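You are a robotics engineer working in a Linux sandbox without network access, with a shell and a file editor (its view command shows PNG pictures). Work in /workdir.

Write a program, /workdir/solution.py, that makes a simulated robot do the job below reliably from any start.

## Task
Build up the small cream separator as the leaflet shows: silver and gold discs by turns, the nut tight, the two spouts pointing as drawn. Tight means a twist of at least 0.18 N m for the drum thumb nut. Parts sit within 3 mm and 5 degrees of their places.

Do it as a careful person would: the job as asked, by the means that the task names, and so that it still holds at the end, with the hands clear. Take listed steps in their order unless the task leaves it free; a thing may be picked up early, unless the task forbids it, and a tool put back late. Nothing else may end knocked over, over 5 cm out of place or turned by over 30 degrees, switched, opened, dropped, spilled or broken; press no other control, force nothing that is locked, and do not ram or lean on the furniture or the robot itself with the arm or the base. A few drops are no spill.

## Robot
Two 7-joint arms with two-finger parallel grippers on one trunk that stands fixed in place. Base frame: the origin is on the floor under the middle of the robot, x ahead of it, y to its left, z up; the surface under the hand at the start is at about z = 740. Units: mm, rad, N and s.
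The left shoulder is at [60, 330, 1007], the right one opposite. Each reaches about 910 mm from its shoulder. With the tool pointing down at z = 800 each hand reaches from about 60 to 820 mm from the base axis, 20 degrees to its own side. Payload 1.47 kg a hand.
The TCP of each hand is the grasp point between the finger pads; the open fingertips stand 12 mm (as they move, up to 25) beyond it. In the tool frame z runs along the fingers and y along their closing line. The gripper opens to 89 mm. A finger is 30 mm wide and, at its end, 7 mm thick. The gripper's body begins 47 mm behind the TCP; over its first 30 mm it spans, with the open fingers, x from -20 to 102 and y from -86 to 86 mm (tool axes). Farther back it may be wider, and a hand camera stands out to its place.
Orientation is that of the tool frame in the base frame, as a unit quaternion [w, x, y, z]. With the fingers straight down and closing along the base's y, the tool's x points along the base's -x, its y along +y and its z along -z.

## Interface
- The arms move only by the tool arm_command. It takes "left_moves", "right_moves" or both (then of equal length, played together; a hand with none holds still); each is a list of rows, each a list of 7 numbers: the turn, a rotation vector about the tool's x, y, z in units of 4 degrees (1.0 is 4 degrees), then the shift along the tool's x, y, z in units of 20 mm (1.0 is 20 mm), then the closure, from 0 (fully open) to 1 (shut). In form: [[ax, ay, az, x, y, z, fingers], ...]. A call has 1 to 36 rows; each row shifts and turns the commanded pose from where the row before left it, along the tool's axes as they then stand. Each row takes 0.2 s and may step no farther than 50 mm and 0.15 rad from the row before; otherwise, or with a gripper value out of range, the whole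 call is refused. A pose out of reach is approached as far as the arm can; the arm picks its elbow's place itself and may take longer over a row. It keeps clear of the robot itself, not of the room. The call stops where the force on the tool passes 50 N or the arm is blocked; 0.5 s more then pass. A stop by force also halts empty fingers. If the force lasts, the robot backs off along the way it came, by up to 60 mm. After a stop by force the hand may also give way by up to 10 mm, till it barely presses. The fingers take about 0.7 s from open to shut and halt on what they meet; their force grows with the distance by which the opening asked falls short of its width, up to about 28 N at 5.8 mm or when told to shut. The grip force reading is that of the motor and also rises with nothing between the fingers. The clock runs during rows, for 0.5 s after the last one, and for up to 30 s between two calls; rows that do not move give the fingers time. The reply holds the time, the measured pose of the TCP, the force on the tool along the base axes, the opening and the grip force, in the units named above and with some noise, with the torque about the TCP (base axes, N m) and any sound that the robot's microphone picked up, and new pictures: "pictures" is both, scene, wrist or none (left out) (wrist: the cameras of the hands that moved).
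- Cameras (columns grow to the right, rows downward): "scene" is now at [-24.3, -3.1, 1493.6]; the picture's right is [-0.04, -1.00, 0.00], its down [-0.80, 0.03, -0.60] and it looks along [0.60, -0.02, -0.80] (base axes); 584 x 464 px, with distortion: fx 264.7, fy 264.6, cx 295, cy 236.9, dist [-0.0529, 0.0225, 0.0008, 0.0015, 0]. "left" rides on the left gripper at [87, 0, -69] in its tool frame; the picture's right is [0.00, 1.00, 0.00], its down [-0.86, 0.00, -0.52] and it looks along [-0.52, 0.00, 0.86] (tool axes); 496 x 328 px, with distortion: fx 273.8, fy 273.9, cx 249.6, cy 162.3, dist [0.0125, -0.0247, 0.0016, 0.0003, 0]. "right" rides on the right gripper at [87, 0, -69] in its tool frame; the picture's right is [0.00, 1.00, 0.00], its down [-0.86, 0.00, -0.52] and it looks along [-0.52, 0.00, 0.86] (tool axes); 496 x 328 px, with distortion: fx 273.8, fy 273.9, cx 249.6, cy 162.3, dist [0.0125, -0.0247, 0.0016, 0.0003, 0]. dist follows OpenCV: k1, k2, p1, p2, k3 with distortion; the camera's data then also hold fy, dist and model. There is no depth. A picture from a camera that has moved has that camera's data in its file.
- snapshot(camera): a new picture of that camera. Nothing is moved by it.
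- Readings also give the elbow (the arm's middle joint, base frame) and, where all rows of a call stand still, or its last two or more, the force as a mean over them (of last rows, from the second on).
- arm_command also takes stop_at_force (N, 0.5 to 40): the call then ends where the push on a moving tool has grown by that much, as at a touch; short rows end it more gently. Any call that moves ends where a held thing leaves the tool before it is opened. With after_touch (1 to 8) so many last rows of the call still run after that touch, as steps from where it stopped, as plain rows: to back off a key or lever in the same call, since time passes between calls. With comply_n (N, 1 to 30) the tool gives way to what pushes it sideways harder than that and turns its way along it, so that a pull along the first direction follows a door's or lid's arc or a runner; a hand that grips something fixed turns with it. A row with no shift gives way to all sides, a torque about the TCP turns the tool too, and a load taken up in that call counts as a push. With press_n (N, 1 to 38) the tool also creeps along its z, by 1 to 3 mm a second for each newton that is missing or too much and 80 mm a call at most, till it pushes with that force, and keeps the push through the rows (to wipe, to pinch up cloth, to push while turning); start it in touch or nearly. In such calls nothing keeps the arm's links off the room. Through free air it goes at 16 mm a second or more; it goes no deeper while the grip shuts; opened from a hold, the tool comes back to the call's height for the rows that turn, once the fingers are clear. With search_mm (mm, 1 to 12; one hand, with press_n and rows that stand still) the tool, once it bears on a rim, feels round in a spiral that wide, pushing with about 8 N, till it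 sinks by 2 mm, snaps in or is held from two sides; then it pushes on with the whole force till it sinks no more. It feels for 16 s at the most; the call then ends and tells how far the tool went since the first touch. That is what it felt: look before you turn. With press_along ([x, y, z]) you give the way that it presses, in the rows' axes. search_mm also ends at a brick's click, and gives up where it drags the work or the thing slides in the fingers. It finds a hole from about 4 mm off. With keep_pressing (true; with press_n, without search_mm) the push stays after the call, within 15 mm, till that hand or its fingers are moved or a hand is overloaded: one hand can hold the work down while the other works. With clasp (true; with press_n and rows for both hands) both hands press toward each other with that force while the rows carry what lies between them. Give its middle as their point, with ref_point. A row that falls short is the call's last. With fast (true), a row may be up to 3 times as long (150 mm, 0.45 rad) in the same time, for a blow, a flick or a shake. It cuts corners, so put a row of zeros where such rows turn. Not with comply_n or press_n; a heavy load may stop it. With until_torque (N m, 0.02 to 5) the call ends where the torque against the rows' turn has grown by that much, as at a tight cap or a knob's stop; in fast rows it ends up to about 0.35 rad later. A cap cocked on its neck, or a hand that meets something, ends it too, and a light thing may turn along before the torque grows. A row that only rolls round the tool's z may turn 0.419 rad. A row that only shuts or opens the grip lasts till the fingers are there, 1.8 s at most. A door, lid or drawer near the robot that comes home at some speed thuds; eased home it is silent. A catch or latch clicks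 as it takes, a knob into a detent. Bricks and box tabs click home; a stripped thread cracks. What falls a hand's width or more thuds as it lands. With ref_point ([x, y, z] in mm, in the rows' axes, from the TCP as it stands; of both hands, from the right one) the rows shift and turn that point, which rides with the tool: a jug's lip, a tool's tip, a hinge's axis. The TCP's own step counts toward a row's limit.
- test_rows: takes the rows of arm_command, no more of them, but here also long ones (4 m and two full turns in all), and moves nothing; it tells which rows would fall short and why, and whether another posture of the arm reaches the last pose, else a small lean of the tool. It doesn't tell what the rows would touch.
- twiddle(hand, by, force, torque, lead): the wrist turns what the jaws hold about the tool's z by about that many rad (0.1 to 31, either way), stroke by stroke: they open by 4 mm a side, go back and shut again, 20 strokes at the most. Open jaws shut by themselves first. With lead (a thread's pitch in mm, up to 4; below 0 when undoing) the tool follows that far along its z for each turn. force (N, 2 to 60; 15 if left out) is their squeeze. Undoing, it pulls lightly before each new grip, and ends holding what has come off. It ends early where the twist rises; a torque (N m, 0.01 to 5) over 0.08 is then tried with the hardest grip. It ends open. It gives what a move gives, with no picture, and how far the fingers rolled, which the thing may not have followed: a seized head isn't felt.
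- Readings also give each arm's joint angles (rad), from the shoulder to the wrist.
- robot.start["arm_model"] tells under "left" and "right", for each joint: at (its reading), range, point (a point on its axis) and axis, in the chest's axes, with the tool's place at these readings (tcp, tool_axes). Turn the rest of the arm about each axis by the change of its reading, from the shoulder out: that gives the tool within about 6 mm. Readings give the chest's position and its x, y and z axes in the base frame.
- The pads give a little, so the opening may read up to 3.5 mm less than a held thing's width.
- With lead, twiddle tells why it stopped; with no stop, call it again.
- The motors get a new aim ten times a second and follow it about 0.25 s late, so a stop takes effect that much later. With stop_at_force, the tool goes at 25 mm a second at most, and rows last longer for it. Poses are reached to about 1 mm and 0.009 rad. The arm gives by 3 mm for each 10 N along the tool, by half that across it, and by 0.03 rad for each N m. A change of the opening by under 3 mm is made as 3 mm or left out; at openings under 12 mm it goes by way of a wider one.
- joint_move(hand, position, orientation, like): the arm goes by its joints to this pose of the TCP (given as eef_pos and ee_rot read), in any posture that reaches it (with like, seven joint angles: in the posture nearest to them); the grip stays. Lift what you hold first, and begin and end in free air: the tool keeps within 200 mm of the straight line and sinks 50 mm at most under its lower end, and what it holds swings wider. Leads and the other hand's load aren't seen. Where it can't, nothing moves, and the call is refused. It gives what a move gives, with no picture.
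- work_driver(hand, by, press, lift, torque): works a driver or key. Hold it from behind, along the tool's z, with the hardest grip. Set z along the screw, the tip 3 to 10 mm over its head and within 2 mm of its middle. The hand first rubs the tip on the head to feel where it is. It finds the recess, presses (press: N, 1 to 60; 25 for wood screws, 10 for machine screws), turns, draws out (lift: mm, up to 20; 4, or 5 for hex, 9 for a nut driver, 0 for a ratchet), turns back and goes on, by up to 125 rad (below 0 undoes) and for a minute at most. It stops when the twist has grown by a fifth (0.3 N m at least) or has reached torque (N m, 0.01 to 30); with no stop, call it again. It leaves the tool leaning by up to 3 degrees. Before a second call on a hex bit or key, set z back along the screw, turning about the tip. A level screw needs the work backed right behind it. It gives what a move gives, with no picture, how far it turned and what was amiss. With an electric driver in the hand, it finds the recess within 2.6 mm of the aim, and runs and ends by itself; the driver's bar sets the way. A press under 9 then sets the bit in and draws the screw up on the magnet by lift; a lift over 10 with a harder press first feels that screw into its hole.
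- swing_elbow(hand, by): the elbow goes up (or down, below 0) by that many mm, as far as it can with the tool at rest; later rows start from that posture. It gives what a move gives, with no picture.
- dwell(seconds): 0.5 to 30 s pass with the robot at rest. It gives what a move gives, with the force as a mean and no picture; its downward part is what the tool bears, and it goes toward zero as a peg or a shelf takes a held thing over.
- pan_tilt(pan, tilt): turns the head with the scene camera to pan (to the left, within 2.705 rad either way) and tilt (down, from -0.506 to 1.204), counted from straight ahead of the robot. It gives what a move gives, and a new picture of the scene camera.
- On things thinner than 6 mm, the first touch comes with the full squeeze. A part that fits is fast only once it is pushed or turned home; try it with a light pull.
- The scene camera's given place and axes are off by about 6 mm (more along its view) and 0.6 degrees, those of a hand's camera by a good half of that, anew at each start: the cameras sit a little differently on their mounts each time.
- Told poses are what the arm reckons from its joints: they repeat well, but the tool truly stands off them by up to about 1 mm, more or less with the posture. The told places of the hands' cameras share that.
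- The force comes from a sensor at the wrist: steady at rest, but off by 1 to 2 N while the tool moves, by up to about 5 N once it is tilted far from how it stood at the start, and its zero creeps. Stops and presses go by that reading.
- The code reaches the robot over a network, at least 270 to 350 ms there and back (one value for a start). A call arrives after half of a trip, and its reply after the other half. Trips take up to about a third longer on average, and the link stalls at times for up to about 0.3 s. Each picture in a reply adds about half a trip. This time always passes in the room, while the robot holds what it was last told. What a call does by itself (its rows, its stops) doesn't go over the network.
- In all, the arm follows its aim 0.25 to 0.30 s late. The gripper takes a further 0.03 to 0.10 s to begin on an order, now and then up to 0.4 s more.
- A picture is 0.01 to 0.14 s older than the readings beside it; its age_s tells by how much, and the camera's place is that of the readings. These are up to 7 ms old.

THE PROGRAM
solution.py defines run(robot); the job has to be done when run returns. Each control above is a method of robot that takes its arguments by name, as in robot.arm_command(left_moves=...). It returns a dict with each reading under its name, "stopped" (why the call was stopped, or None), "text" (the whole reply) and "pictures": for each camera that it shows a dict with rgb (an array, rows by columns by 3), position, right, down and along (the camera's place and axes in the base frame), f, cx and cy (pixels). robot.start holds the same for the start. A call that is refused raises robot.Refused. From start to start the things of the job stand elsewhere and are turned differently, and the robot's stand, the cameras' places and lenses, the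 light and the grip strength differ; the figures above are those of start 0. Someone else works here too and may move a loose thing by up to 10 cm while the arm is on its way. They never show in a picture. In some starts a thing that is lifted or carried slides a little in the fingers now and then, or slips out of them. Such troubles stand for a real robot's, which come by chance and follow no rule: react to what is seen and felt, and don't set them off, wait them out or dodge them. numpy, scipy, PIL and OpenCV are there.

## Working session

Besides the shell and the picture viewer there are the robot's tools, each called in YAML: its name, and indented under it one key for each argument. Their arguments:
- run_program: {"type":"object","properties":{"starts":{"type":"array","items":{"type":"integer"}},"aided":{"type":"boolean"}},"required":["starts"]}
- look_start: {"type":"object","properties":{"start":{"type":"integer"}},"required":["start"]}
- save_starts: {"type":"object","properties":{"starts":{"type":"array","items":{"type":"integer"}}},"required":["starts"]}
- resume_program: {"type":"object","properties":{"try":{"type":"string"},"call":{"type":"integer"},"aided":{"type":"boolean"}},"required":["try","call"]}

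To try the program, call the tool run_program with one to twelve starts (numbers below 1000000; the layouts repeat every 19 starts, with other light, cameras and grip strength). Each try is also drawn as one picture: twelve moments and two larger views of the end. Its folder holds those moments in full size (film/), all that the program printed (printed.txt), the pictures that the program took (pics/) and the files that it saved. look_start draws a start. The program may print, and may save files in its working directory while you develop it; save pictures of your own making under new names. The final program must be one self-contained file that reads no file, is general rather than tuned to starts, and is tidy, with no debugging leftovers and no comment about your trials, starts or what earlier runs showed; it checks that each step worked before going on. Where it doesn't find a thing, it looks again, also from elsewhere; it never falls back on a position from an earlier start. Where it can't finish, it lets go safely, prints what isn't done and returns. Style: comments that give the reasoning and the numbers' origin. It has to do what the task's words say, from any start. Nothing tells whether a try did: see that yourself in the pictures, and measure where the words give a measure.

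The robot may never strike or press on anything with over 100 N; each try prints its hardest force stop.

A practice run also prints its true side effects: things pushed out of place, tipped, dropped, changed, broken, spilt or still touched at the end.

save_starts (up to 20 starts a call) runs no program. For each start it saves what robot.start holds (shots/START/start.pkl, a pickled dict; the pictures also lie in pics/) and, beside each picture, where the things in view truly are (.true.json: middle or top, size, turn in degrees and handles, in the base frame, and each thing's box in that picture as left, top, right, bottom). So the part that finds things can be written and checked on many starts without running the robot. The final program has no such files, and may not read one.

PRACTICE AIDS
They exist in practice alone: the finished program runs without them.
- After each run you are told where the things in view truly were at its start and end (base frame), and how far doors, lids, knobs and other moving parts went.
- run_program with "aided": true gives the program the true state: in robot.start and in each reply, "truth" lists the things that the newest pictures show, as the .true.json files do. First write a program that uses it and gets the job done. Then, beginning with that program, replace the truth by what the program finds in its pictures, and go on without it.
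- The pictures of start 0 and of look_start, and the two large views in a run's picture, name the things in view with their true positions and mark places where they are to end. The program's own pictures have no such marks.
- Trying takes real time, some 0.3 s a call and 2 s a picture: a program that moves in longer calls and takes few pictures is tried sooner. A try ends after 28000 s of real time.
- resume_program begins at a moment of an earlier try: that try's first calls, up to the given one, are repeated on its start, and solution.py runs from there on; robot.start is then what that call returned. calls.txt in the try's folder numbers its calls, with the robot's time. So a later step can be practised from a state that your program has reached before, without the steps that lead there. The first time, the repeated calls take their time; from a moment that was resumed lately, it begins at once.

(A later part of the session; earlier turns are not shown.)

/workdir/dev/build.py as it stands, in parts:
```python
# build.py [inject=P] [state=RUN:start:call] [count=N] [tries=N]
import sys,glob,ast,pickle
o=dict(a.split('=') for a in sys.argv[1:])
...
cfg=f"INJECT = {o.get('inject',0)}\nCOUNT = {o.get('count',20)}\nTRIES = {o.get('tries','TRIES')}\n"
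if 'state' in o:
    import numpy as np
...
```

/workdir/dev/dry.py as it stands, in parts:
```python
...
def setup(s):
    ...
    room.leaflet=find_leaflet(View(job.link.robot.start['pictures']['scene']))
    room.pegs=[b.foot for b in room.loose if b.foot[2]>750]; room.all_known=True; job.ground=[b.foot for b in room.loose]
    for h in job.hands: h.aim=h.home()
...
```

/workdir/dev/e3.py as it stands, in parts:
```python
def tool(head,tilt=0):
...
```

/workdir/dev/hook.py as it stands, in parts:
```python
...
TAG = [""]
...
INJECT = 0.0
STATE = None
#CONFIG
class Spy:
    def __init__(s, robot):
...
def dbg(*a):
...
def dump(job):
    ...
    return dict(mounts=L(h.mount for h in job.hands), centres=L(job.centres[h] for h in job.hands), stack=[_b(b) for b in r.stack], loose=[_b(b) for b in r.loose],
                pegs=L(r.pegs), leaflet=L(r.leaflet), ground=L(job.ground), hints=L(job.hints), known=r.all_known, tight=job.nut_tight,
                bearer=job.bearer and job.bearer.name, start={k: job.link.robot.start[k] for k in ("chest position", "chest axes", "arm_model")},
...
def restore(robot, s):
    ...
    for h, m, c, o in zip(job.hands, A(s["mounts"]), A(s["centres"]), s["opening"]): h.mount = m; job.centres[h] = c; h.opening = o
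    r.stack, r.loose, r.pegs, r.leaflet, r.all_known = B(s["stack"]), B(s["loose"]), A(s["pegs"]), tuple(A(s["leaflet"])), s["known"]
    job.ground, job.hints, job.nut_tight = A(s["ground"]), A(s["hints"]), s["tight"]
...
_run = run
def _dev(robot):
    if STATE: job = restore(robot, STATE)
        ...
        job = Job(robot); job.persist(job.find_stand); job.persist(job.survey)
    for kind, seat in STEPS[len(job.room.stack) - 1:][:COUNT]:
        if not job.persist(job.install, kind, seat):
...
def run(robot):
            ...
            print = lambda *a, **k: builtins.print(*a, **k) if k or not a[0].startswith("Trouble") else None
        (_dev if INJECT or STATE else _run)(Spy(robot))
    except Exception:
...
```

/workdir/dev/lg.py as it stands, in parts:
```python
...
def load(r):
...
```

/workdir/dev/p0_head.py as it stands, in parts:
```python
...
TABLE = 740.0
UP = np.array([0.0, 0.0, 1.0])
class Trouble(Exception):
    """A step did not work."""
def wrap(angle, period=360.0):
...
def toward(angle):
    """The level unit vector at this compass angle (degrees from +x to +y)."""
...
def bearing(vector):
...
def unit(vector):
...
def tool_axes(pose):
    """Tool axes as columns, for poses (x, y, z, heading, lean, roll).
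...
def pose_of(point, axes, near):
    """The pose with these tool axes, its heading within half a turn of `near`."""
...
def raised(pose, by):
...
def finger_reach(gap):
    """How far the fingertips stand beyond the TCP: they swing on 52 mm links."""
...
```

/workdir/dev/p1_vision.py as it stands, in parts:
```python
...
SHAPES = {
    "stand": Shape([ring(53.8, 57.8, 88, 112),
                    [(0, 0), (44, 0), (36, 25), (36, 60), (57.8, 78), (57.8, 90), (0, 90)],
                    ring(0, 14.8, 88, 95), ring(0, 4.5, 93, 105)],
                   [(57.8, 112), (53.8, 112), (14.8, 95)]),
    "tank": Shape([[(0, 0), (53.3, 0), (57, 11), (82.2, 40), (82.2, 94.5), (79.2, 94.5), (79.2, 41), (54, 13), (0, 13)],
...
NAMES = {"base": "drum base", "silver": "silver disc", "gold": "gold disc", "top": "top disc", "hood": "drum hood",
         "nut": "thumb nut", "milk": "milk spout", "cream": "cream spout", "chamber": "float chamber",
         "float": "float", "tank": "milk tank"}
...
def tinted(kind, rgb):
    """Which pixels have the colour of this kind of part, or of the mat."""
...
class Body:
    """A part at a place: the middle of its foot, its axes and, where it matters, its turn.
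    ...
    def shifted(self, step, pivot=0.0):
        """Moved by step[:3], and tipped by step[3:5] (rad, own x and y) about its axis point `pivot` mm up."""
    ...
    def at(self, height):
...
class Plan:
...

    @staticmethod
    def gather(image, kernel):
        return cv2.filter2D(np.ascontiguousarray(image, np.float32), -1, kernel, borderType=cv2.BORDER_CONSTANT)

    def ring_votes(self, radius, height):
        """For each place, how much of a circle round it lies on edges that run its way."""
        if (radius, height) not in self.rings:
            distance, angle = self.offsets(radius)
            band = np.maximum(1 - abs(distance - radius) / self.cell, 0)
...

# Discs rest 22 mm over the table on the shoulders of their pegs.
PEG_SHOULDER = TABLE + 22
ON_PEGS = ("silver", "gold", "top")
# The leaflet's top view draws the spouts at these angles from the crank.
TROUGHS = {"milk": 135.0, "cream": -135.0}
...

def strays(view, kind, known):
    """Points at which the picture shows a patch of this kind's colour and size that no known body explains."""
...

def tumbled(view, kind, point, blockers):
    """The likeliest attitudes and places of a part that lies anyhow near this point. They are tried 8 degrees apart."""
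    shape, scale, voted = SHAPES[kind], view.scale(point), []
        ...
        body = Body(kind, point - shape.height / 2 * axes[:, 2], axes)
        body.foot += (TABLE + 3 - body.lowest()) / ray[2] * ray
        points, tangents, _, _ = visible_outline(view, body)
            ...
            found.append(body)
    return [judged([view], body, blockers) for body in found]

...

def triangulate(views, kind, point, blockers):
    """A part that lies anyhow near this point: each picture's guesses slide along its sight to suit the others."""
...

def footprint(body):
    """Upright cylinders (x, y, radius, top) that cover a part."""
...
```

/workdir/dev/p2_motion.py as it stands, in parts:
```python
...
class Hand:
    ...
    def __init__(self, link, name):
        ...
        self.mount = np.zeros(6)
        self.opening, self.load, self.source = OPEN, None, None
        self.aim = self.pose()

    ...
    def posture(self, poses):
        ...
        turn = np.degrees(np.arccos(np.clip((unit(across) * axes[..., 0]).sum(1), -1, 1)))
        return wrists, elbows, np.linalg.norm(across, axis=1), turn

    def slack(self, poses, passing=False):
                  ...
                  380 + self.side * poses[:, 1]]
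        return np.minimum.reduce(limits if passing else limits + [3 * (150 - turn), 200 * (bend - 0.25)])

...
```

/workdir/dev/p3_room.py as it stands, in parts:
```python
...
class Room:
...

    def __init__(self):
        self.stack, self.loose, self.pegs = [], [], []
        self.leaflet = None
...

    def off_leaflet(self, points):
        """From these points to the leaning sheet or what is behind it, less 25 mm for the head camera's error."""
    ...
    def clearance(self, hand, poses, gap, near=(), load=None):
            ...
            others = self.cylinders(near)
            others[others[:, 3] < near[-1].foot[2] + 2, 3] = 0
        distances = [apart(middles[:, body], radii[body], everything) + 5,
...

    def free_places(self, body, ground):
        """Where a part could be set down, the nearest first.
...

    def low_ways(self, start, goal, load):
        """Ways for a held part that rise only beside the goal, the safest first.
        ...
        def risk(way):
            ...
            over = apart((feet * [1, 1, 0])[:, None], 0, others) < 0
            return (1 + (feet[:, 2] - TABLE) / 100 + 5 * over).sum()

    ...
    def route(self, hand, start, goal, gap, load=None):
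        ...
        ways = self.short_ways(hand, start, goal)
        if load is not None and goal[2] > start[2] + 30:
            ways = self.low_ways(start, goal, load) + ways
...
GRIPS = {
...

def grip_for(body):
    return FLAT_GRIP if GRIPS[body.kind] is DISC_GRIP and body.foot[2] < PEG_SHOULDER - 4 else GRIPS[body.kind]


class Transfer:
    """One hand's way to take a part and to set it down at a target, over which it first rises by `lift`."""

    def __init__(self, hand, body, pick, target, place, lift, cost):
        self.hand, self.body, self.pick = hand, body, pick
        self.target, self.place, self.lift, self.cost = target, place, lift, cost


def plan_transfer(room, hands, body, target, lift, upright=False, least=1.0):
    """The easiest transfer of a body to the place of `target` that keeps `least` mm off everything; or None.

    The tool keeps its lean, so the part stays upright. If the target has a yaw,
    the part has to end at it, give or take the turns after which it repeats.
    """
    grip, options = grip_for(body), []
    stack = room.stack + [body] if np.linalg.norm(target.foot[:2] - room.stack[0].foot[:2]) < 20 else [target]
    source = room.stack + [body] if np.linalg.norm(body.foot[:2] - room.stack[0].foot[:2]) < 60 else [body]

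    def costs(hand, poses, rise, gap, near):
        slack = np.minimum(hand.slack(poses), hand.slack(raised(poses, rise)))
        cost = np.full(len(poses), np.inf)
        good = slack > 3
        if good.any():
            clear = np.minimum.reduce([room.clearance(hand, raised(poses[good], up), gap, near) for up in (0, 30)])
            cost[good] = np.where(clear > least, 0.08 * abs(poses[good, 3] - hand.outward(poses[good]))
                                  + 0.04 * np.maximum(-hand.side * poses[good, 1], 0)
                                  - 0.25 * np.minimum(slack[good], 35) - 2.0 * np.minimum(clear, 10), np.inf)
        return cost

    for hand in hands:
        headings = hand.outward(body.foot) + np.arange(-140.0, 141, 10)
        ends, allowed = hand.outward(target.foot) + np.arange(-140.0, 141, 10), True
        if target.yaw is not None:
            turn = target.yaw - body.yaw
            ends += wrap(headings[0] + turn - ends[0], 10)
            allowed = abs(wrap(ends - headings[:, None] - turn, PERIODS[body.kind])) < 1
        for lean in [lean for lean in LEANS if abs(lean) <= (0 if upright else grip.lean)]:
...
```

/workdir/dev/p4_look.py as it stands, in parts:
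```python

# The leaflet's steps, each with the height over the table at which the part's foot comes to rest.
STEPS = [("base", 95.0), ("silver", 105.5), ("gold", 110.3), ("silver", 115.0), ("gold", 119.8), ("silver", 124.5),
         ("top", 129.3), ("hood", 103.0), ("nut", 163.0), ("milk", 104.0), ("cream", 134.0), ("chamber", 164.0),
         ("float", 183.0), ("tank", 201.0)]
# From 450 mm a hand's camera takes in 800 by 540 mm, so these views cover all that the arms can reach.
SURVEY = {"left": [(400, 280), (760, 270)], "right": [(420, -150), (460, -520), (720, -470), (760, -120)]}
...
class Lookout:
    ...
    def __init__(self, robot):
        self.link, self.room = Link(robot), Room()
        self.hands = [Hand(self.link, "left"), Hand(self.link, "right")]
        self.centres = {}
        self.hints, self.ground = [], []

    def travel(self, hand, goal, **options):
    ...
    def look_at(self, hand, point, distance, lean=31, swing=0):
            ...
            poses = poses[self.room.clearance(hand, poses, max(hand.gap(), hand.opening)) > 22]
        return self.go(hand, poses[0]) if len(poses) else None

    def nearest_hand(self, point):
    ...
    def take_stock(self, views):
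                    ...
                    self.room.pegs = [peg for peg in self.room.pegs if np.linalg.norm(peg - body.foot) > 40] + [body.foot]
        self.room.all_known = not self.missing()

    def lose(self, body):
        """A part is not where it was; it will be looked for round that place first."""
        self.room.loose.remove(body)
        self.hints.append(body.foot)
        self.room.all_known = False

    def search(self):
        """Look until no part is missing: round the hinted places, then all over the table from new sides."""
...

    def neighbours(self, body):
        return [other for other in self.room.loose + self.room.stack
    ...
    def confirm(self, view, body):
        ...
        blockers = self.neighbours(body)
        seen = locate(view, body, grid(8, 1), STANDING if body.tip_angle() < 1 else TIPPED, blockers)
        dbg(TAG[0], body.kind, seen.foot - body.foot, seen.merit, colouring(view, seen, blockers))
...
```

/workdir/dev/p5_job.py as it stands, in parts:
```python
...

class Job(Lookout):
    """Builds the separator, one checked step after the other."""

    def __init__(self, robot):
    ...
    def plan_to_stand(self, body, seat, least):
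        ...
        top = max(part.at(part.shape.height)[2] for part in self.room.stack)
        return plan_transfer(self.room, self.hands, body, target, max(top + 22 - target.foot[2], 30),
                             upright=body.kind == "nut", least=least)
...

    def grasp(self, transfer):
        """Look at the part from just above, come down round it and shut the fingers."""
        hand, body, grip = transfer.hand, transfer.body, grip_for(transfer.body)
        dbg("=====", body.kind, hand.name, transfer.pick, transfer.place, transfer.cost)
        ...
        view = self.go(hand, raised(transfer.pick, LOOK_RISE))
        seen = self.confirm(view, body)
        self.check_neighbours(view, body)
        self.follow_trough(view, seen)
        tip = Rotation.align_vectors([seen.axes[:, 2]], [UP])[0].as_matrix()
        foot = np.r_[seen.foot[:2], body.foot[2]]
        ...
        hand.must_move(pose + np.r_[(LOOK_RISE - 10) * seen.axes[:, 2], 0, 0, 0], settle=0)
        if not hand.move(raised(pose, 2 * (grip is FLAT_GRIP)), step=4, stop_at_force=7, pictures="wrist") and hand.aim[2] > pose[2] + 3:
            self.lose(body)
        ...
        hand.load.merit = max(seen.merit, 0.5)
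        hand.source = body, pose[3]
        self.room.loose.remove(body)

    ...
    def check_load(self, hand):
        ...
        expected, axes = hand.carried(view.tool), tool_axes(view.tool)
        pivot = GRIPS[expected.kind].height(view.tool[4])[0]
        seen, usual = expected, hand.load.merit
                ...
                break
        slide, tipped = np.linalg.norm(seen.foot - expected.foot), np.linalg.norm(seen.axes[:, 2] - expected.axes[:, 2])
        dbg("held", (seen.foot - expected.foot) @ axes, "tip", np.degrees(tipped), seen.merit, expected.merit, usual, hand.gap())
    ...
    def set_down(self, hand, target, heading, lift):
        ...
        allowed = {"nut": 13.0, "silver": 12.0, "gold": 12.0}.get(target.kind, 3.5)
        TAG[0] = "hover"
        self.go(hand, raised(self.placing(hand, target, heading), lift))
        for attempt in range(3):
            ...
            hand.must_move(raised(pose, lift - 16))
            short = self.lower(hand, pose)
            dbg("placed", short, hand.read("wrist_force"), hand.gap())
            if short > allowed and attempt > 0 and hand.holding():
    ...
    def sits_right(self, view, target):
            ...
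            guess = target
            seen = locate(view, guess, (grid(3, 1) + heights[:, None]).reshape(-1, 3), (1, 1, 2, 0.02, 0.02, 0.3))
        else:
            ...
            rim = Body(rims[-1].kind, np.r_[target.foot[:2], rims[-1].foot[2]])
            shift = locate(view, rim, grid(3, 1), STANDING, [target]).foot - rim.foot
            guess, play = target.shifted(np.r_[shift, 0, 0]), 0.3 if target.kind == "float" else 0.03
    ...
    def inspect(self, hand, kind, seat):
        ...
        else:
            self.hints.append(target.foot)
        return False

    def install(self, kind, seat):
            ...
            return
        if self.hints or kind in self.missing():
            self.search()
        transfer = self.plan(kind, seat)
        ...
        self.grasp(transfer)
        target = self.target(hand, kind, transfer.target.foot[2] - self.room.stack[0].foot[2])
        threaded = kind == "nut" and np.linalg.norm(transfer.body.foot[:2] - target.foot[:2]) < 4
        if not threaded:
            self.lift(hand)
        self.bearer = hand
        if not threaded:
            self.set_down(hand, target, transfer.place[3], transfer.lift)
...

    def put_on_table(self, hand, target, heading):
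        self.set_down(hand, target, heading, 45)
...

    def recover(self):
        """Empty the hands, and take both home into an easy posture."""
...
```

View /workdir/tmp/a.png

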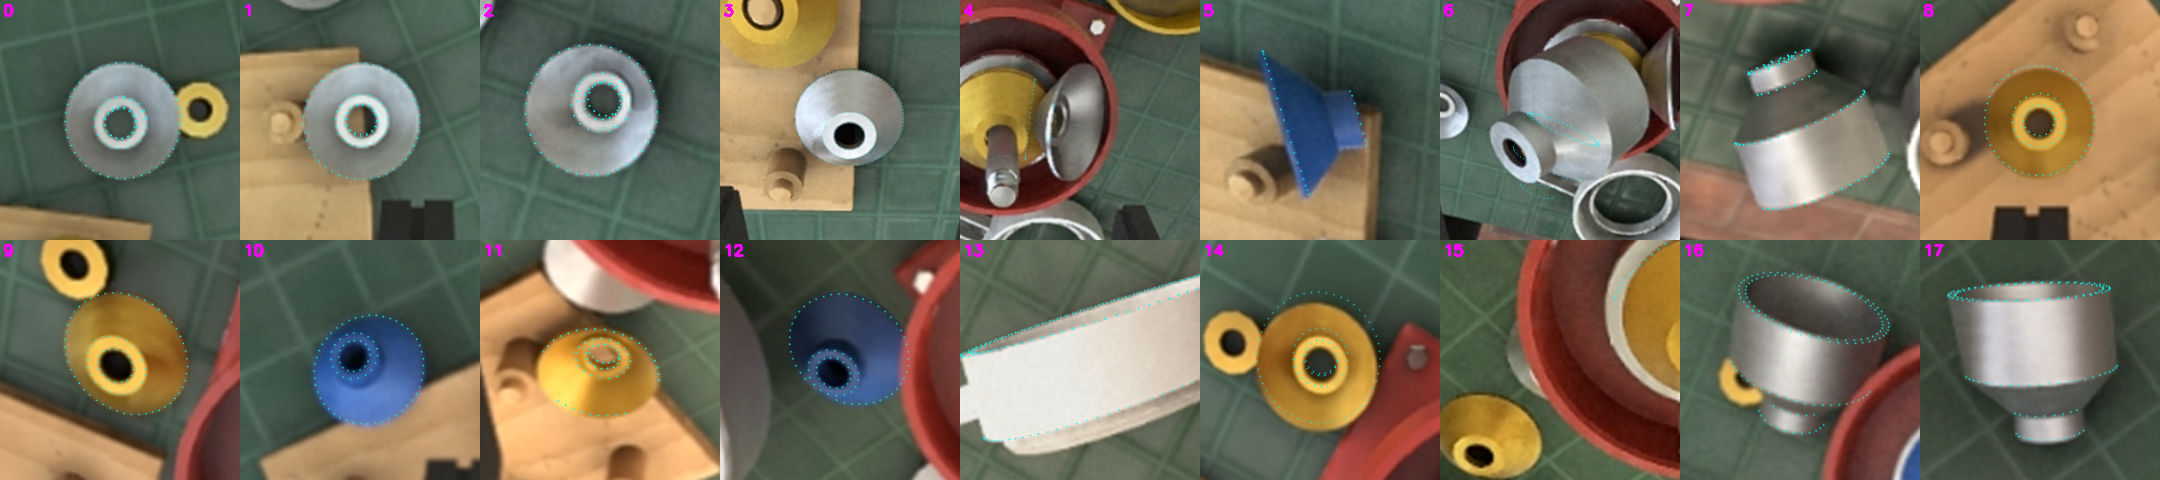

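```bash
cd /workdir/dev; cat > ed.py <<'E'
class Ed:
    def __init__(s,f): s.f=f; s.s=open(f).read()
    def __call__(s,a,b):
        assert s.s.count(a)==1,(s.s.count(a),a); s.s=s.s.replace(a,b)
    def span(s,a,z,b):
        i=s.s.index(a); j=s.s.index(z,i) if z else len(s.s); s.s=s.s[:i]+b+s.s[j:]
    def __enter__(s): return s
    def __exit__(s,t,*a):
        if t is None: open(s.f,'w').write(s.s)
E
python3 - <<'E'
from ed import Ed
with Ed('p1_vision.py') as r:
    r.span("def strays(","def tumbled(",'''def strays(view, kind, known, floor):
    """Points over this floor where the picture has a patch of this kind's colour and size that no known body explains."""
    shape, mask = SHAPES[kind], (tinted(kind, view.rgb) * view.clear).astype(np.float32)
    level = floor + min(shape.radius, shape.height) / 2
    for body in known:
        if (body.middle() - view.eye) @ view.axes[2] > 100:
            cover = np.zeros(mask.shape, np.uint8)
            corners = np.round(view.project(body.world(body.shape.hull))).astype(np.int32)
            cv2.fillConvexPoly(cover, cv2.convexHull(corners), 1)
            if body.kind != "stand" and (mask * cover).sum() > 0.3 * cover.sum():
                mask[cover > 0] = 0
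    size = shape.radius / view.scale(view.on_level(view.centre, level)[0])
    patches = cv2.GaussianBlur(mask, (0, 0), 0.5 * size) - 0.8 * cv2.GaussianBlur(mask, (0, 0), 1.2 * size)
    peaks = (patches == ndimage.maximum_filter(patches, int(1.5 * size))) & (patches > 0.17)
    if not peaks.any():
        return []
    return view.on_level(np.argwhere(peaks)[np.argsort(-patches[peaks]), ::-1], level)


''')
    r("def tumbled(view, kind, point, blockers):","def tumbled(view, kind, point, floor, blockers):")
    r('''    """The likeliest attitudes and places of a part that lies anyhow near this point. They are tried 8 degrees apart."""''',
      '''    """The best few fits of a part that lies anyhow on this floor near a point. Attitudes are tried 8 degrees apart."""''')
    r("body.foot += (TABLE + 3 - body.lowest())","body.foot += (floor + 3 - body.lowest())")
    r("    return [judged([view], body, blockers) for body in found]","    return sorted((judged([view], body, blockers) for body in found), key=lambda body: -body.merit)[:4]")
    r.span("def triangulate(","def footprint(",'''def triangulate(views, guess, floor, blockers):
    """The part near a guess that suits all these pictures: each one's fits slide along its sight to suit the others."""
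    best = judged(views, guess, blockers)
    for view in views:
        point = (best if best.merit > 0.45 else guess).middle()
        for body in tumbled(view, guess.kind, point, floor, blockers):
            shifts, votes = np.arange(-25.0, 50)[:, None] * unit(view.eye - body.middle()), 0
            for other in views:
                points, tangents, _, _ = visible_outline(other, body, blockers)
                if len(points) > 12:
                    votes = votes + other.alignment(body.world(points), tangents @ body.axes.T, shifts).mean(1)
            body = judged(views, body.shifted(np.r_[shifts[np.argmax(votes)], 0, 0]), blockers)
            best = max(best, body, key=lambda one: one.merit)
    return best


''')
    r('''# Discs rest 22 mm over the table on the shoulders of their pegs.
PEG_SHOULDER = TABLE + 22
''','''# The heights of the peg board, of a disc that rests on its peg's shoulder, and of the floor of the stand's cup.
BOARD, PEG_SHOULDER, CUP = TABLE + 12, TABLE + 22, TABLE + 90
''')
with Ed('p2_motion.py') as r:
    r("        return wrists, elbows, np.linalg.norm(across, axis=1), turn","        return wrists, elbows, np.degrees(np.arccos(np.clip((forearm * along).sum(1), -1, 1))), turn")
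    r("[3 * (150 - turn), 200 * (bend - 0.25)])","[3 * (150 - turn), 3.4 * (bend - 14.5), 3 * (135 - bend)])")
    r("        self.opening, self.load, self.source = OPEN, None, None\n","        self.opening, self.load, self.transfer = OPEN, None, None\n")
with Ed('p3_room.py') as r:
    r.span("    def __init__(self):\n        self.stack","    def off_leaflet",'''    def __init__(self, hands):
        self.hands = hands
        self.stack, self.loose, self.pegs = [], [], []
        self.leaflet = self.latest = None

    def cylinders(self, without=()):
        """Everything but these bodies.

        A missing part may stand anywhere, so the table then counts as full to the
        tank's height, and the stack as bearing the part that was last brought to it.
        """
        bodies = self.stack + self.loose
        lacking = len(bodies) + sum(hand.load is not None for hand in self.hands) <= len(STEPS)
        bodies += [self.latest] if lacking and self.latest else []
        found = [footprint(body) for body in bodies if body not in without]
        found += [[(*peg[:2], 7, TABLE + 41), (*peg[:2], 56, BOARD)] for peg in self.pegs
                  if not any(np.linalg.norm(body.foot[:2] - peg[:2]) < 20 for body in without)]
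        return np.vstack(found + [(600, 0, 2000, TABLE + 112 if lacking else 0)])

    def off_axis(self, point):
        return np.linalg.norm(point[:2] - self.stack[0].foot[:2])

''')
    r("others[others[:, 3] < near[-1].foot[2] + 2, 3] = 0","others[others[:, 3] < near[-1].lowest() + 2.5, 3] = 0")
    r.span("    def free_places(","    def low_ways(",'''    def free_pegs(self):
        return [peg for peg in self.pegs if all(np.linalg.norm(peg - body.foot) > 50 for body in self.loose)]

    def free_places(self, body, ground, room):
        """Places on the table with this much room round them, the nearest to a body first.

        Any point midway between two places where things have stood (`ground`) is sure to be on the table.
        """
        middles = (np.array(ground)[:, None, :2] + np.array(ground)[:, :2]).reshape(-1, 2) / 2
        middles = np.unique(np.round(middles / 20) * 20, axis=0)
        middles = np.c_[middles, np.full(len(middles), TABLE)]
        free = np.minimum(apart(middles[:, None] - 100 * UP, 0, self.cylinders([body])[:-1]), self.off_leaflet(middles))
        return sorted(middles[free > room], key=lambda place: np.linalg.norm(place - body.foot))

''')
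    r("return (1 + (feet[:, 2] - TABLE) / 100 + 5 * over).sum()","return (0.3 + np.minimum(feet[:, 2] - TABLE, 90) / 90 + 3 * over).sum()")
    r("if load is not None and goal[2] > start[2] + 30:","if load is not None and self.off_axis(goal) < 80 < self.off_axis(start):")
    r.span("def grip_for(body):",None,'''def grip_for(body):
    return FLAT_GRIP if GRIPS[body.kind] is DISC_GRIP and body.foot[2] < PEG_SHOULDER - 4 else GRIPS[body.kind]


class Transfer:
    """One hand's way to take a part with a grip and to set it down at a target, over which it first rises by `lift`."""

    def __init__(self, hand, grip, body, pick, target, place, lift, cost):
        self.hand, self.grip, self.body, self.pick = hand, grip, body, pick
        self.target, self.place, self.lift, self.cost = target, place, lift, cost


def pose_costs(room, hand, poses, rise, gap, near, least):
    """How awkward it is to come down to each pose; infinite if it is out of reach or within `least` mm of a thing."""
    slack = np.minimum(hand.slack(poses), hand.slack(raised(poses, rise)))
    costs, good = np.full(len(poses), np.inf), slack > 3
    if good.any():
        clear = np.minimum.reduce([room.clearance(hand, raised(poses[good], up), gap, near) for up in (0, 30)])
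        costs[good] = np.where(clear > least, 0.08 * abs(poses[good, 3] - hand.outward(poses[good]))
                               + 0.04 * np.maximum(-hand.side * poses[good, 1], 0)
                               - 0.25 * np.minimum(slack[good], 35) - 2.0 * np.minimum(clear, 10), np.inf)
    return costs


def plan_transfer(room, hand, body, target, lift, upright, least):
    """This hand's ways to take a standing part to the place of `target`, the easiest for each lean.

    The tool keeps its lean, so the part stays upright. If the target has a yaw,
    the part has to end at it, give or take the turns after which it repeats.
    """
    grip = grip_for(body)
    stack = room.stack + [body] if room.off_axis(target.foot) < 20 else [target]
    source = room.stack + [body] if room.off_axis(body.foot) < 60 else [body]
    headings = hand.outward(body.foot) + np.arange(-140.0, 141, 10)
    ends, allowed = hand.outward(target.foot) + np.arange(-140.0, 141, 10), True
    if target.yaw is not None:
        turn = target.yaw - body.yaw
        ends += wrap(headings[0] + turn - ends[0], 10)
        allowed = abs(wrap(ends - headings[:, None] - turn, PERIODS[body.kind])) < 1
    leans = [lean for lean in LEANS if abs(lean) <= (0 if upright else grip.lean)]
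    for lean, side in product(leans, (-1, 1) if grip.aside else (0,)):
        picks, places = grip.poses(body.foot, headings, lean, side), grip.poses(target.foot, ends, lean, side)
        first = pose_costs(room, hand, picks, LOOK_RISE, grip.opening, source, least)
        # The camera should see the part past its neighbours.
        eyes = picks[:, :3] + tool_axes(picks) @ CAMERA
        sight = np.linspace(eyes, np.tile(body.at(body.shape.height), (len(eyes), 1)), 7, axis=1)
        first += 30 * (apart(sight, 6, room.cylinders(source)) < 0)
        if body.kind in TROUGHS:
            first[abs(wrap(headings + 90 * side - body.yaw)) < 40] = np.inf
        if np.isfinite(first).any():
            total = first[:, None] + pose_costs(room, hand, places, lift, grip.width + 12, stack, least)
            total = np.where(allowed, total + 0.02 * abs(ends - headings[:, None]) + max(0.6 * lean, -lean), np.inf)
            i, j = np.unravel_index(total.argmin(), total.shape)
            if np.isfinite(total[i, j]):
                yield Transfer(hand, grip, body, picks[i], target, places[j], lift, total[i, j])


class Pinch:
    """A grip across a part's widest circle, which lies `height` over its foot, for a part that lies anyhow."""

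    aside = 0.0

    def __init__(self, width, height):
        self.width, self.height, self.opening = width, height, min(width + 18, OPEN)

    def poses(self, centres, headings, leans, floor):
        """The pads take the circle up to 8 mm deep, as far as their low corner stays 1.5 mm over the floor."""
        poses = np.zeros((len(headings), 6))
        poses[:, 3], poses[:, 4] = headings, leans
        back, angles = -6 * np.clip(leans / 15, -1, 1), np.radians(abs(leans))
        depths = np.minimum((centres[..., 2] - floor - 1.5 - (15 - abs(back)) * np.sin(angles)) / np.cos(angles), 8)
        local = np.c_[back, 0 * back, finger_reach(self.width) - depths]
        poses[:, :3] = centres - np.einsum("nij,nj->ni", tool_axes(poses), local)
        return poses, depths


DISC_PINCH = Pinch(56, 0.75)
PINCHES = {"base": Pinch(67.6, 3.5), "silver": DISC_PINCH, "gold": DISC_PINCH, "top": Pinch(56.6, 0.75),
           "hood": Pinch(67.6, 16), "nut": Pinch(26.4, 6.5), "float": Pinch(49.2, 5)}


def plan_righting(room, hand, body, places, least):
    """This hand's ways to swing a fallen part about its level diameter and to let it go nearly upright.

    From there it rocks onto its foot. Where the hand has no room for the swing,
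    the part is just laid where the hand could lean over it by 60 degrees.
    """
    pinch, shape, axis = PINCHES[body.kind], body.shape, body.axes[:, 2]
    centre, leans = body.at(pinch.height), np.arange(-60.0, 71, 5)
    turns = np.arange(0.0, 360, 15) if abs(axis[2]) > 0.99 else bearing(axis) + np.array([0, 180])
    headings, tilts = np.array(list(product(hand.outward(centre) + wrap(turns - hand.outward(centre)), leans))).T
    picks, depths = pinch.poses(centre, headings, tilts, body.lowest())
    near = room.stack + [body] if room.off_axis(centre) < 60 else [body]
    first = pose_costs(room, hand, picks, LOOK_RISE, pinch.opening, near, least) + 4 * (8 - depths)
    first[depths < 1.5] = np.inf
    if not np.isfinite(first).any():
        return
    # The release poses, by place, heading and lean: as low as leaves the hand 6 mm over the table.
    spots = np.array([(*place, hand.outward(place) + turn, lean, 0)
                      for place in places for turn in range(-135, 136, 15) for lean in leans])
    balls = hand_balls(pinch.opening)
    spots[:, 2] += 6 + (balls[:, 3] - tool_axes(spots)[:, 2] @ balls[:, :3].T).max(1)
    second = pose_costs(room, hand, spots, 60, pinch.opening, [Body(body.kind, places[0])], 4.0)
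    second = second.reshape(len(places), -1, len(leans))
    spots, roomy = spots.reshape(*second.shape, 6), second[..., list(leans).index(60)]
    topples = np.degrees(np.arctan2(shape.radius, shape.height / 2))
    for pick, cost in zip(picks[np.isfinite(first)], first[np.isfinite(first)]):
        tip = np.degrees(np.arctan2(axis @ toward(pick[3]), axis[2]))
        over = (centre - pick[:3]) @ tool_axes(pick)
        for number, lean in enumerate(leans):
            costs, left = second[..., number], wrap(tip - lean + pick[4])
            if lean == pick[4] and abs(left) > topples - 10:
                costs = costs + 300 + (roomy if tip < 0 or abs(tip) > 170 else np.roll(roomy, 12, axis=1))
            elif abs(left) > max(topples - 10, abs(tip) - 100):
                continue
            place = spots[..., number, :].reshape(-1, 6)[costs.argmin()]
            hull = shape.hull - pinch.height * UP
            lowest = (hull[:, 2] * np.cos(np.radians(left)) + hull[:, 0] * np.sin(np.radians(left))).min()
            drop = max(place[2] + tool_axes(place)[2] @ over + lowest - TABLE, 0)
            total = cost + costs.min() + max(abs(left) - 15, 0) + 0.8 * drop + 0.15 * (abs(pick[4]) + abs(lean))
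            if np.isfinite(total):
                yield Transfer(hand, pinch, body, pick, Body(body.kind, np.r_[place[:2], TABLE]), place, 60, total)
''')
    r("range(-135, 136, 15) for lean","range(-180, 180, 15) for lean")
with Ed('p4_look.py') as r:
    r.span("# The leaflet's steps","# From 450","")
    r('''        self.link, self.room = Link(robot), Room()
        self.hands = [Hand(self.link, "left"), Hand(self.link, "right")]
        self.centres = {}
        self.hints, self.ground = [], []
''','''        self.link = Link(robot)
        self.hands = [Hand(self.link, "left"), Hand(self.link, "right")]
        self.room = Room(self.hands)
        self.centres = {}
        self.hints, self.ground, self.fallen = [], [], False
''')
    r('''        return self.go(hand, poses[0]) if len(poses) else None
''','''        if not len(poses):
            return None
        eyes, points = poses[:, :3] + tool_axes(poses) @ CAMERA, np.tile(point, (len(poses), 1))
        hidden = np.any([body.hides(points, eyes) for body in self.room.stack + self.room.loose], 0)
        return self.go(hand, poses[hidden.argmin()])
''')
    r("        self.room.all_known = not self.missing()\n\n    def lose","\n    def lose")
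    r("        self.room.all_known = False\n","")
    r.span("    def search(self):","    def neighbours",'''    def measure(self, hand, view, guess, floor):
        """A part that lies anyhow near a guess, by this picture and two more from other sides; or None."""
        TAG[0] = "measure"
        swing = view.tool[3] - hand.outward(guess.middle())
        views = [self.look_at(hand, guess.middle(), 280, 0, wrap(swing + turn)) for turn in (120, -120)]
        views = [view] + [other for other in views if other]
        body = triangulate(views, guess, floor, self.neighbours(guess))
        dbg("  measure", body.kind, body.middle(), "tip", body.tip_angle(), "low", body.lowest() - TABLE, body.merit)
        if len(views) < 2 or body.merit < 0.55 or body.lowest() < TABLE - 6:
            return None
        if any(np.linalg.norm(body.middle() - other.middle()) < 12 for other in self.room.loose + self.room.stack
               if other.shape is body.shape):
            return None
        rest = min((TABLE, BOARD, PEG_SHOULDER), key=lambda level: abs(level - body.lowest()))
        if abs(rest - body.lowest()) < 4:
            body = Body(body.kind, body.foot, np.eye(3) if body.tip_angle() < 5 else body.axes)
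            body.foot[2] += rest - body.lowest()
        if body.kind in TROUGHS:
            yaws = [yaw for view in views if (yaw := trough_direction(view, body)) is not None]
            body.yaw = yaws[0] if yaws else None
        return None if body.kind in TROUGHS and body.yaw is None else body

    def find_fallen(self, hand, view, tried):
        """Add a missing part that this picture shows in any attitude, on the table or in the stand's cup."""
        for kind in sorted(set(self.missing())):
            guesses = []
            for floor in (TABLE, CUP):
                points = [point for point in strays(view, kind, self.room.stack + self.room.loose, floor)
                          if (floor == TABLE or self.room.off_axis(point) < 60) and self.room.off_leaflet(point) > 0
                          and min(np.linalg.norm(point - place) for place in self.ground) < 300
                          and all(np.linalg.norm(point - place) > 25 for place in tried)]
                for point in points[:3]:
                    blockers = self.neighbours(Body(kind, point))
                    guesses += [(guess, point, floor) for guess in tumbled(view, kind, point, floor, blockers)[:1]]
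            dbg("  strays", kind, [(np.round(p).tolist(), round(float(g.merit), 2)) for g, p, f in guesses])
            for guess, point, floor in sorted(guesses, key=lambda guess: -guess[0].merit)[:2]:
                if guess.merit > 0.5:
                    tried.append(point)
                    body = self.measure(hand, view, guess, floor)
                    if body:
                        self.room.loose.append(body)
                        break

    def search(self):
        """Look until no part is missing: round the hinted places, then all over the table from new sides."""
        spots = [np.r_[x, y, TABLE] for y in (300, 30, -240, -510) for x in (380, 700)]
        looks = [(np.r_[hint[:2], TABLE], swing) for swing in (0, 80, -80) for hint in self.hints]
        tried = []
        for point, swing in looks + [(spot, swing) for swing in (60, -60) for spot in spots]:
            if not self.missing():
                break
            TAG[0] = "search"
            dbg("search", self.missing(), point, swing)
            hand = self.nearest_hand(point)
            hand.opening = 0
            view = self.look_at(hand, point, 360, swing=swing)
            if view and self.fallen:
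                self.find_fallen(hand, view, tried)
            elif view:
                self.take_stock([view])
        # What was not found standing may have fallen over.
        self.fallen = bool(self.missing())
        self.hints = self.hints[-3:] if self.fallen else []

''')
    r("seen = locate(view, body, grid(8, 1), STANDING if body.tip_angle() < 1 else TIPPED, blockers)","seen = locate(view, body, grid(8, 1), STANDING if body.tip_angle() < 1 else TIPPED, blockers,\n                      pivot=body.shape.height / 2)")
with Ed('p1_vision.py') as r:
    r('''# The leaflet's top view draws''','''# The leaflet's steps, each with the height over the table at which the part's foot comes to rest.
STEPS = [("base", 95.0), ("silver", 105.5), ("gold", 110.3), ("silver", 115.0), ("gold", 119.8), ("silver", 124.5),
         ("top", 129.3), ("hood", 103.0), ("nut", 163.0), ("milk", 104.0), ("cream", 134.0), ("chamber", 164.0),
         ("float", 183.0), ("tank", 201.0)]
# The leaflet's top view draws''')
with Ed('p5_job.py') as r:
    r.span("        return plan_transfer(self.room, self.hands, body, target, max(top","    def grasp(",'''        return easiest(plan_transfer(self.room, hand, body, target, max(top + 22 - target.foot[2], 30),
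                                     body.kind == "nut", least) for hand in self.hands)

    def plan_to_table(self, body, seat, least):
        """A transfer to a free place from which the part can then be taken to the stand. A disc needs an empty peg."""
        index, room = self.room.loose.index(body), 30 + (125 if body.kind in TROUGHS else body.shape.radius)
        places = self.room.free_pegs() if body.kind in ON_PEGS else self.room.free_places(body, self.ground, room)
        for place in places[:30]:
            transfer = easiest(plan_transfer(self.room, hand, body, Body(body.kind, place), 45, False, least)
                               for hand in self.hands)
            if transfer:
                yaw = None if body.yaw is None else body.yaw + transfer.place[3] - transfer.pick[3]
                self.room.loose[index] = Body(body.kind, place, yaw=yaw)
                onward = self.plan_to_stand(self.room.loose[index], seat, 5.0)
                self.room.loose[index] = body
                if onward:
                    return transfer
        return None

    def plan_upright(self, body, least):
        """A way to stand a fallen part up, at one of a dozen free places that lie well apart."""
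        places = []
        for place in self.room.free_places(body, self.ground, body.shape.radius + 40):
            if len(places) < 12 and all(np.linalg.norm(place - other) > 70 for other in places):
                places.append(place)
        if not places or body.kind not in PINCHES:
            return None
        return easiest(plan_righting(self.room, hand, body, places, least) for hand in self.hands)

    def plan(self, kind, seat):
        """The next transfer for this step. The hand's balls are a few mm oversize, which a last try makes use of."""
        bodies = [body for body in self.room.loose if body.kind == kind]
        if not bodies:
            raise Trouble(f"the {NAMES[kind]} was not found")
        # A part that has fallen is seen to first, while it is fresh in mind where it lies.
        fallen = [body for body in bodies if lies_over(body)]
        if kind == "base" and not fallen and bodies[0].yaw is None:
            self.read_socket(bodies[0])
        for least in (1.0, -6.0):
            if fallen and (transfer := self.plan_upright(fallen[0], least)):
                return transfer
            for planner in (self.plan_to_stand, self.plan_to_table):
                transfers = [transfer for body in bodies if body not in fallen and (transfer := planner(body, seat, least))]
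                if transfers:
                    return min(transfers, key=lambda transfer: transfer.cost)
        self.lose(bodies[0])
        self.fallen = True
        raise Trouble(f"no hand can take the {NAMES[kind]}")

''')
    r("hand, body, grip = transfer.hand, transfer.body, grip_for(transfer.body)","hand, body, grip = transfer.hand, transfer.body, transfer.grip")
    r.span("        tip = Rotation.align_vectors([seen.axes[:, 2]], [UP])","        if not hand.move(raised(pose, 2 *",'''        if isinstance(grip, Pinch):
            body.foot += (seen.middle() - body.middle()) * [1, 1, 0]
            pose, axis = transfer.pick.copy(), UP
            pose[:3] += body.foot - planned
        else:
            body.foot, body.axes, body.yaw = np.r_[seen.foot[:2], planned[2]], seen.axes, seen.yaw
            axis = seen.axes[:, 2]
            tip = Rotation.align_vectors([axis], [UP])[0].as_matrix()
            pose = pose_of(body.foot + tip @ (transfer.pick[:3] - planned), tip @ tool_axes(transfer.pick), transfer.pick[3])
        TAG[0] = "down"
        hand.must_move(pose + np.r_[(LOOK_RISE - 10) * axis, 0, 0, 0], settle=0)
''')
    r("        seen = self.confirm(view, body)\n        self.check_neighbours","        planned, seen = body.foot.copy(), self.confirm(view, body)\n        self.check_neighbours")
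    r("        hand.source = body, pose[3]\n","        hand.transfer = transfer\n")
    r.span("        pivot = GRIPS[expected.kind]","        slide, tipped =",'''        pivot = (view.tool[:3] + (finger_reach(hand.gap()) - 6) * axes[:, 2] - expected.foot) @ expected.axes[:, 2]
        seen, usual, expected.merit = None, hand.load.merit, match(view, expected)
        # A slide along the line of sight hardly shows, so a far fit has to be clearly better than the near one.
        for reach, swing in ((1.5, 0), (10, 0), (10, 6), (10, -6), (10, 12), (10, -12), (10, 20), (10, -20)):
            guess = expected.shifted(np.r_[0, 0, 0, np.radians(swing) * axes[:, 1] @ expected.axes[:, :2]], pivot)
            shifts = grid(reach, min(reach / 3, 1)) @ axes[:, [0, 2, 1]].T
            found = locate(view, guess, shifts, (1, 1, 1, 0.04, 0.04, FIXED), pivot=pivot)
            seen = found if seen is None or found.merit > seen.merit + 0.08 else seen
            if seen.merit > 0.8 * usual:
                break
''')
    r('''    @staticmethod
    def lower(hand, pose):
        """Go straight down to this pose, or until the part rests. Returns how far short of the pose that was.

        A stop comes 0.25 s late, which at 7.5 mm a second adds about 6 N.
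        """
        beyond = 0 if GRIPS[hand.load.kind] is DISC_GRIP else 4
''','''    @staticmethod
    def lower(hand, pose, beyond):
        """Go straight down to `beyond` mm under a pose, or until the part rests. Returns how far short of it that was.

        A stop comes 0.25 s late, which at 7.5 mm a second adds about 6 N.
        """
''')
    r('''        TAG[0] = "hover"
        self.go(hand, raised(self.placing(hand, target, heading), lift))''','''        beyond = 0 if GRIPS[target.kind] is DISC_GRIP else 4
        TAG[0] = "hover"
        self.go(hand, raised(self.placing(hand, target, heading), lift))''')
    r("            short = self.lower(hand, pose)\n            dbg(\"placed\"","            short = self.lower(hand, pose, beyond)\n            dbg(\"placed\"")
    r('''                short = self.lower(hand, pose)
                dbg("felt"''','''                if target.shape.radius > 50 and hand.aim[2] < pose[2] + allowed:
                    # Each ring has 1.7 mm of play on the next, so the stack may have shifted; this brings it back.
                    hand.move(np.r_[pose[:2], hand.aim[2] + 1, pose[3:]], step=1, stop_at_force=12)
                short = self.lower(hand, pose, beyond)
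                dbg("felt"''')
    r("(grid(3, 1) + heights[:, None])","(grid(7, 1) + heights[:, None])")
    r("shift = locate(view, rim, grid(3, 1), STANDING","shift = locate(view, rim, grid(5, 1), STANDING")
    r('''            self.hints.append(target.foot)
        return False''','''            self.hints.append(target.foot)
            self.fallen = True
        return False''')
    r.span("        if self.hints or kind in self.missing():\n            self.search()","        target = self.target(hand, kind, transfer.target",'''        for _ in range(5):
            self.search()
            transfer = self.plan(kind, seat)
            self.grasp(transfer)
            if isinstance(transfer.grip, Pinch):
                self.stand_up(transfer)
            elif self.room.off_axis(transfer.target.foot) > 20:
                self.put_on_table(transfer)
            else:
                self.put_on_stand(transfer, seat)
                return
        raise Trouble(f"the {NAMES[kind]} does not come to stand where a hand can take it")

    def put_on_stand(self, transfer, seat):
        hand, kind = transfer.hand, transfer.body.kind
''')
    r("np.linalg.norm(transfer.body.foot[:2] - target.foot[:2]) < 4\n","self.room.off_axis(transfer.body.foot) < 4\n")
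    r("        self.bearer = hand\n","        self.bearer, self.room.latest = hand, Body(kind, target.foot + 15 * UP, yaw=target.yaw)\n")
    r.span("    def put_on_table(","    def recover(",'''    def put_on_table(self, transfer):
        hand, target = transfer.hand, transfer.target
        self.lift(hand)
        self.set_down(hand, target, transfer.place[3], transfer.lift)
        body = hand.carried(hand.pose())
        self.room.loose.append(Body(body.kind, np.r_[body.foot[:2], target.foot[2]], yaw=body.yaw))
        self.release(hand)

    def stand_up(self, transfer):
        """Swing a pinched part over and lower it. Where it then comes to rest has to be seen."""
        hand = transfer.hand
        TAG[0] = "swing"
        hand.must_move(raised(hand.aim, transfer.lift), step=10, pictures="wrist")
        self.go(hand, raised(transfer.place, transfer.lift))
        self.lower(hand, transfer.place, 0)
        dbg("swung", hand.pose() - transfer.place, hand.gap(), hand.carried(hand.pose()).tip_angle())
        self.hints, self.fallen = [transfer.target.foot], True
        self.release(hand)

    def let_go(self, hand):
        """Put a held part back where it came from, or failing that straight down, and open the fingers."""
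        if hand.holding():
            pose = hand.transfer.pick.copy()
            if not isinstance(hand.transfer.grip, Pinch):
                pose = self.placing(hand, Body(hand.load.kind, hand.transfer.body.foot), pose[3])
            try:
                self.go(hand, raised(pose, 45))
            except Trouble:
                pose = raised(hand.aim, TABLE + 4 - hand.carried(hand.aim).lowest())
            self.lower(hand, pose, 2)
        self.hints.append(hand.aim[:3])
        self.fallen = True
        if self.room.off_axis(hand.aim) > 150:
            self.bearer = None
        self.release(hand)

''')
    r('''

class Job(Lookout):''','''

def lies_over(body):
    """Whether a part is tipped too far for its usual grip. A disc is that already when its rim is off the floor."""
    return body.tip_angle() > (5 if grip_for(body) is FLAT_GRIP else 20)


def easiest(plans):
    return min((transfer for plan in plans for transfer in plan), key=lambda transfer: transfer.cost, default=None)


class Job(Lookout):''')
with Ed('hook.py') as r:
    r("known=r.all_known, ","fallen=job.fallen, ")
    r('''r.leaflet, r.all_known = B(s["stack"]), B(s["loose"]), A(s["pegs"]), tuple(A(s["leaflet"])), s["known"]''','''r.leaflet, job.fallen = B(s["stack"]), B(s["loose"]), A(s["pegs"]), tuple(A(s["leaflet"])), s.get("fallen", not s.get("known"))''')
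    r('''    for kind, seat in STEPS[len(job''','''    for item in PREP: job.persist(prep, job, *item)
    for kind, seat in STEPS[len(job''')
    r("def _dev(robot):",'''def prep(job, kind, lean, end, up, nth=0):
    """take a part with this lean, and let it go with the lean `end` at a free place"""
    body = [b for b in job.room.loose if b.kind == kind and b.tip_angle() == 0][nth]; grip = GRIPS[kind]; best = (np.inf,)
    P = job.room.free_places(body, job.ground, body.shape.radius + 45)[:60]
    for hand in job.hands:
        picks = grip.poses(body.foot, hand.outward(body.foot) + np.arange(-140.0, 141, 10), lean, 1)
        a = pose_costs(job.room, hand, picks, 65, grip.opening, [body], 1)
        spots = np.array([(*p[:2], TABLE + up, hand.outward(p) + t, end, 0) for p in P for t in range(-135, 136, 15)])
        b = pose_costs(job.room, hand, spots, 60, grip.opening, [Body(kind, P[0])], 3)
        best = min(best, (a.min() + b.min(), hand, picks[a.argmin()], spots[b.argmin()]), key=lambda v: v[0])
    if len(best) < 2: dbg("no prep"); return
    _, hand, pick, spot = best
    t = Transfer(hand, grip, body, pick, Body(kind, np.r_[spot[:2], TABLE]), spot, 60, 0)
    job.grasp(t); job.stand_up(t); job.search()
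def _dev(robot):''')
    r("STATE = None\n","STATE = None\nPREP = []\n")
    r("if INJECT or STATE else","if INJECT or STATE or PREP else")
with Ed('build.py') as r:
    r("if 'state' in o:","cfg+=f\"PREP = {[[p.split(',')[0],*map(int,p.split(',')[1:])] for p in o['prep'].split(';')] if 'prep' in o else []}\\n\"\nif 'state' in o:")
with Ed('dry.py') as r:
    r("room.all_known=True; ","")
E
python3 dry.py 4 7; python3 -c "
import pickle
for s in (19,27,30,21): print(s,list(pickle.load(open(f'/workdir/runs/014_start{s}/states.pkl','rb'))))"
```

```text
4 bas:l30/0.1 sil:r55/0.2 gol:r55/0.2 sil:r55/0.2 gol:r55/0.2 sil:r55/0.1 top:r55/0.1 hoo:r130/0.1 nut:r30S/0.0>[640. -60.] nut:r90/0.1 mil:r55/0.1 cre:r55/0.1 cha:r55/0.2 flo:r30/0.2 tan:l30/0.1 9s
7 bas:r30/0.1 sil:r130/0.6 gol:l55/0.1 sil:l55/0.2 gol:l90/0.2 sil:l55/0.1 top:l55/0.1 hoo:r90/0.1 nut:r130/0.1 mil:r30/0.1 cre:r130/0.1 cha:r30/0.2 flo:r30/0.2 tan:r55/0.2 8s
19 [25, 41, 54, 67, 80, 93, 106, 119, 133, 160, 174, 187, 200, 213]
27 [25, 41, 54, 67, 80, 93, 107, 122, 133, 168, 192, 217, 242]
30 [26, 42, 55, 69, 83, 96, 111, 125, 136, 176, 201, 225, 250]
21 [25, 41, 54, 67, 81, 94, 107, 120, 133, 162, 175, 189, 202, 215]
```

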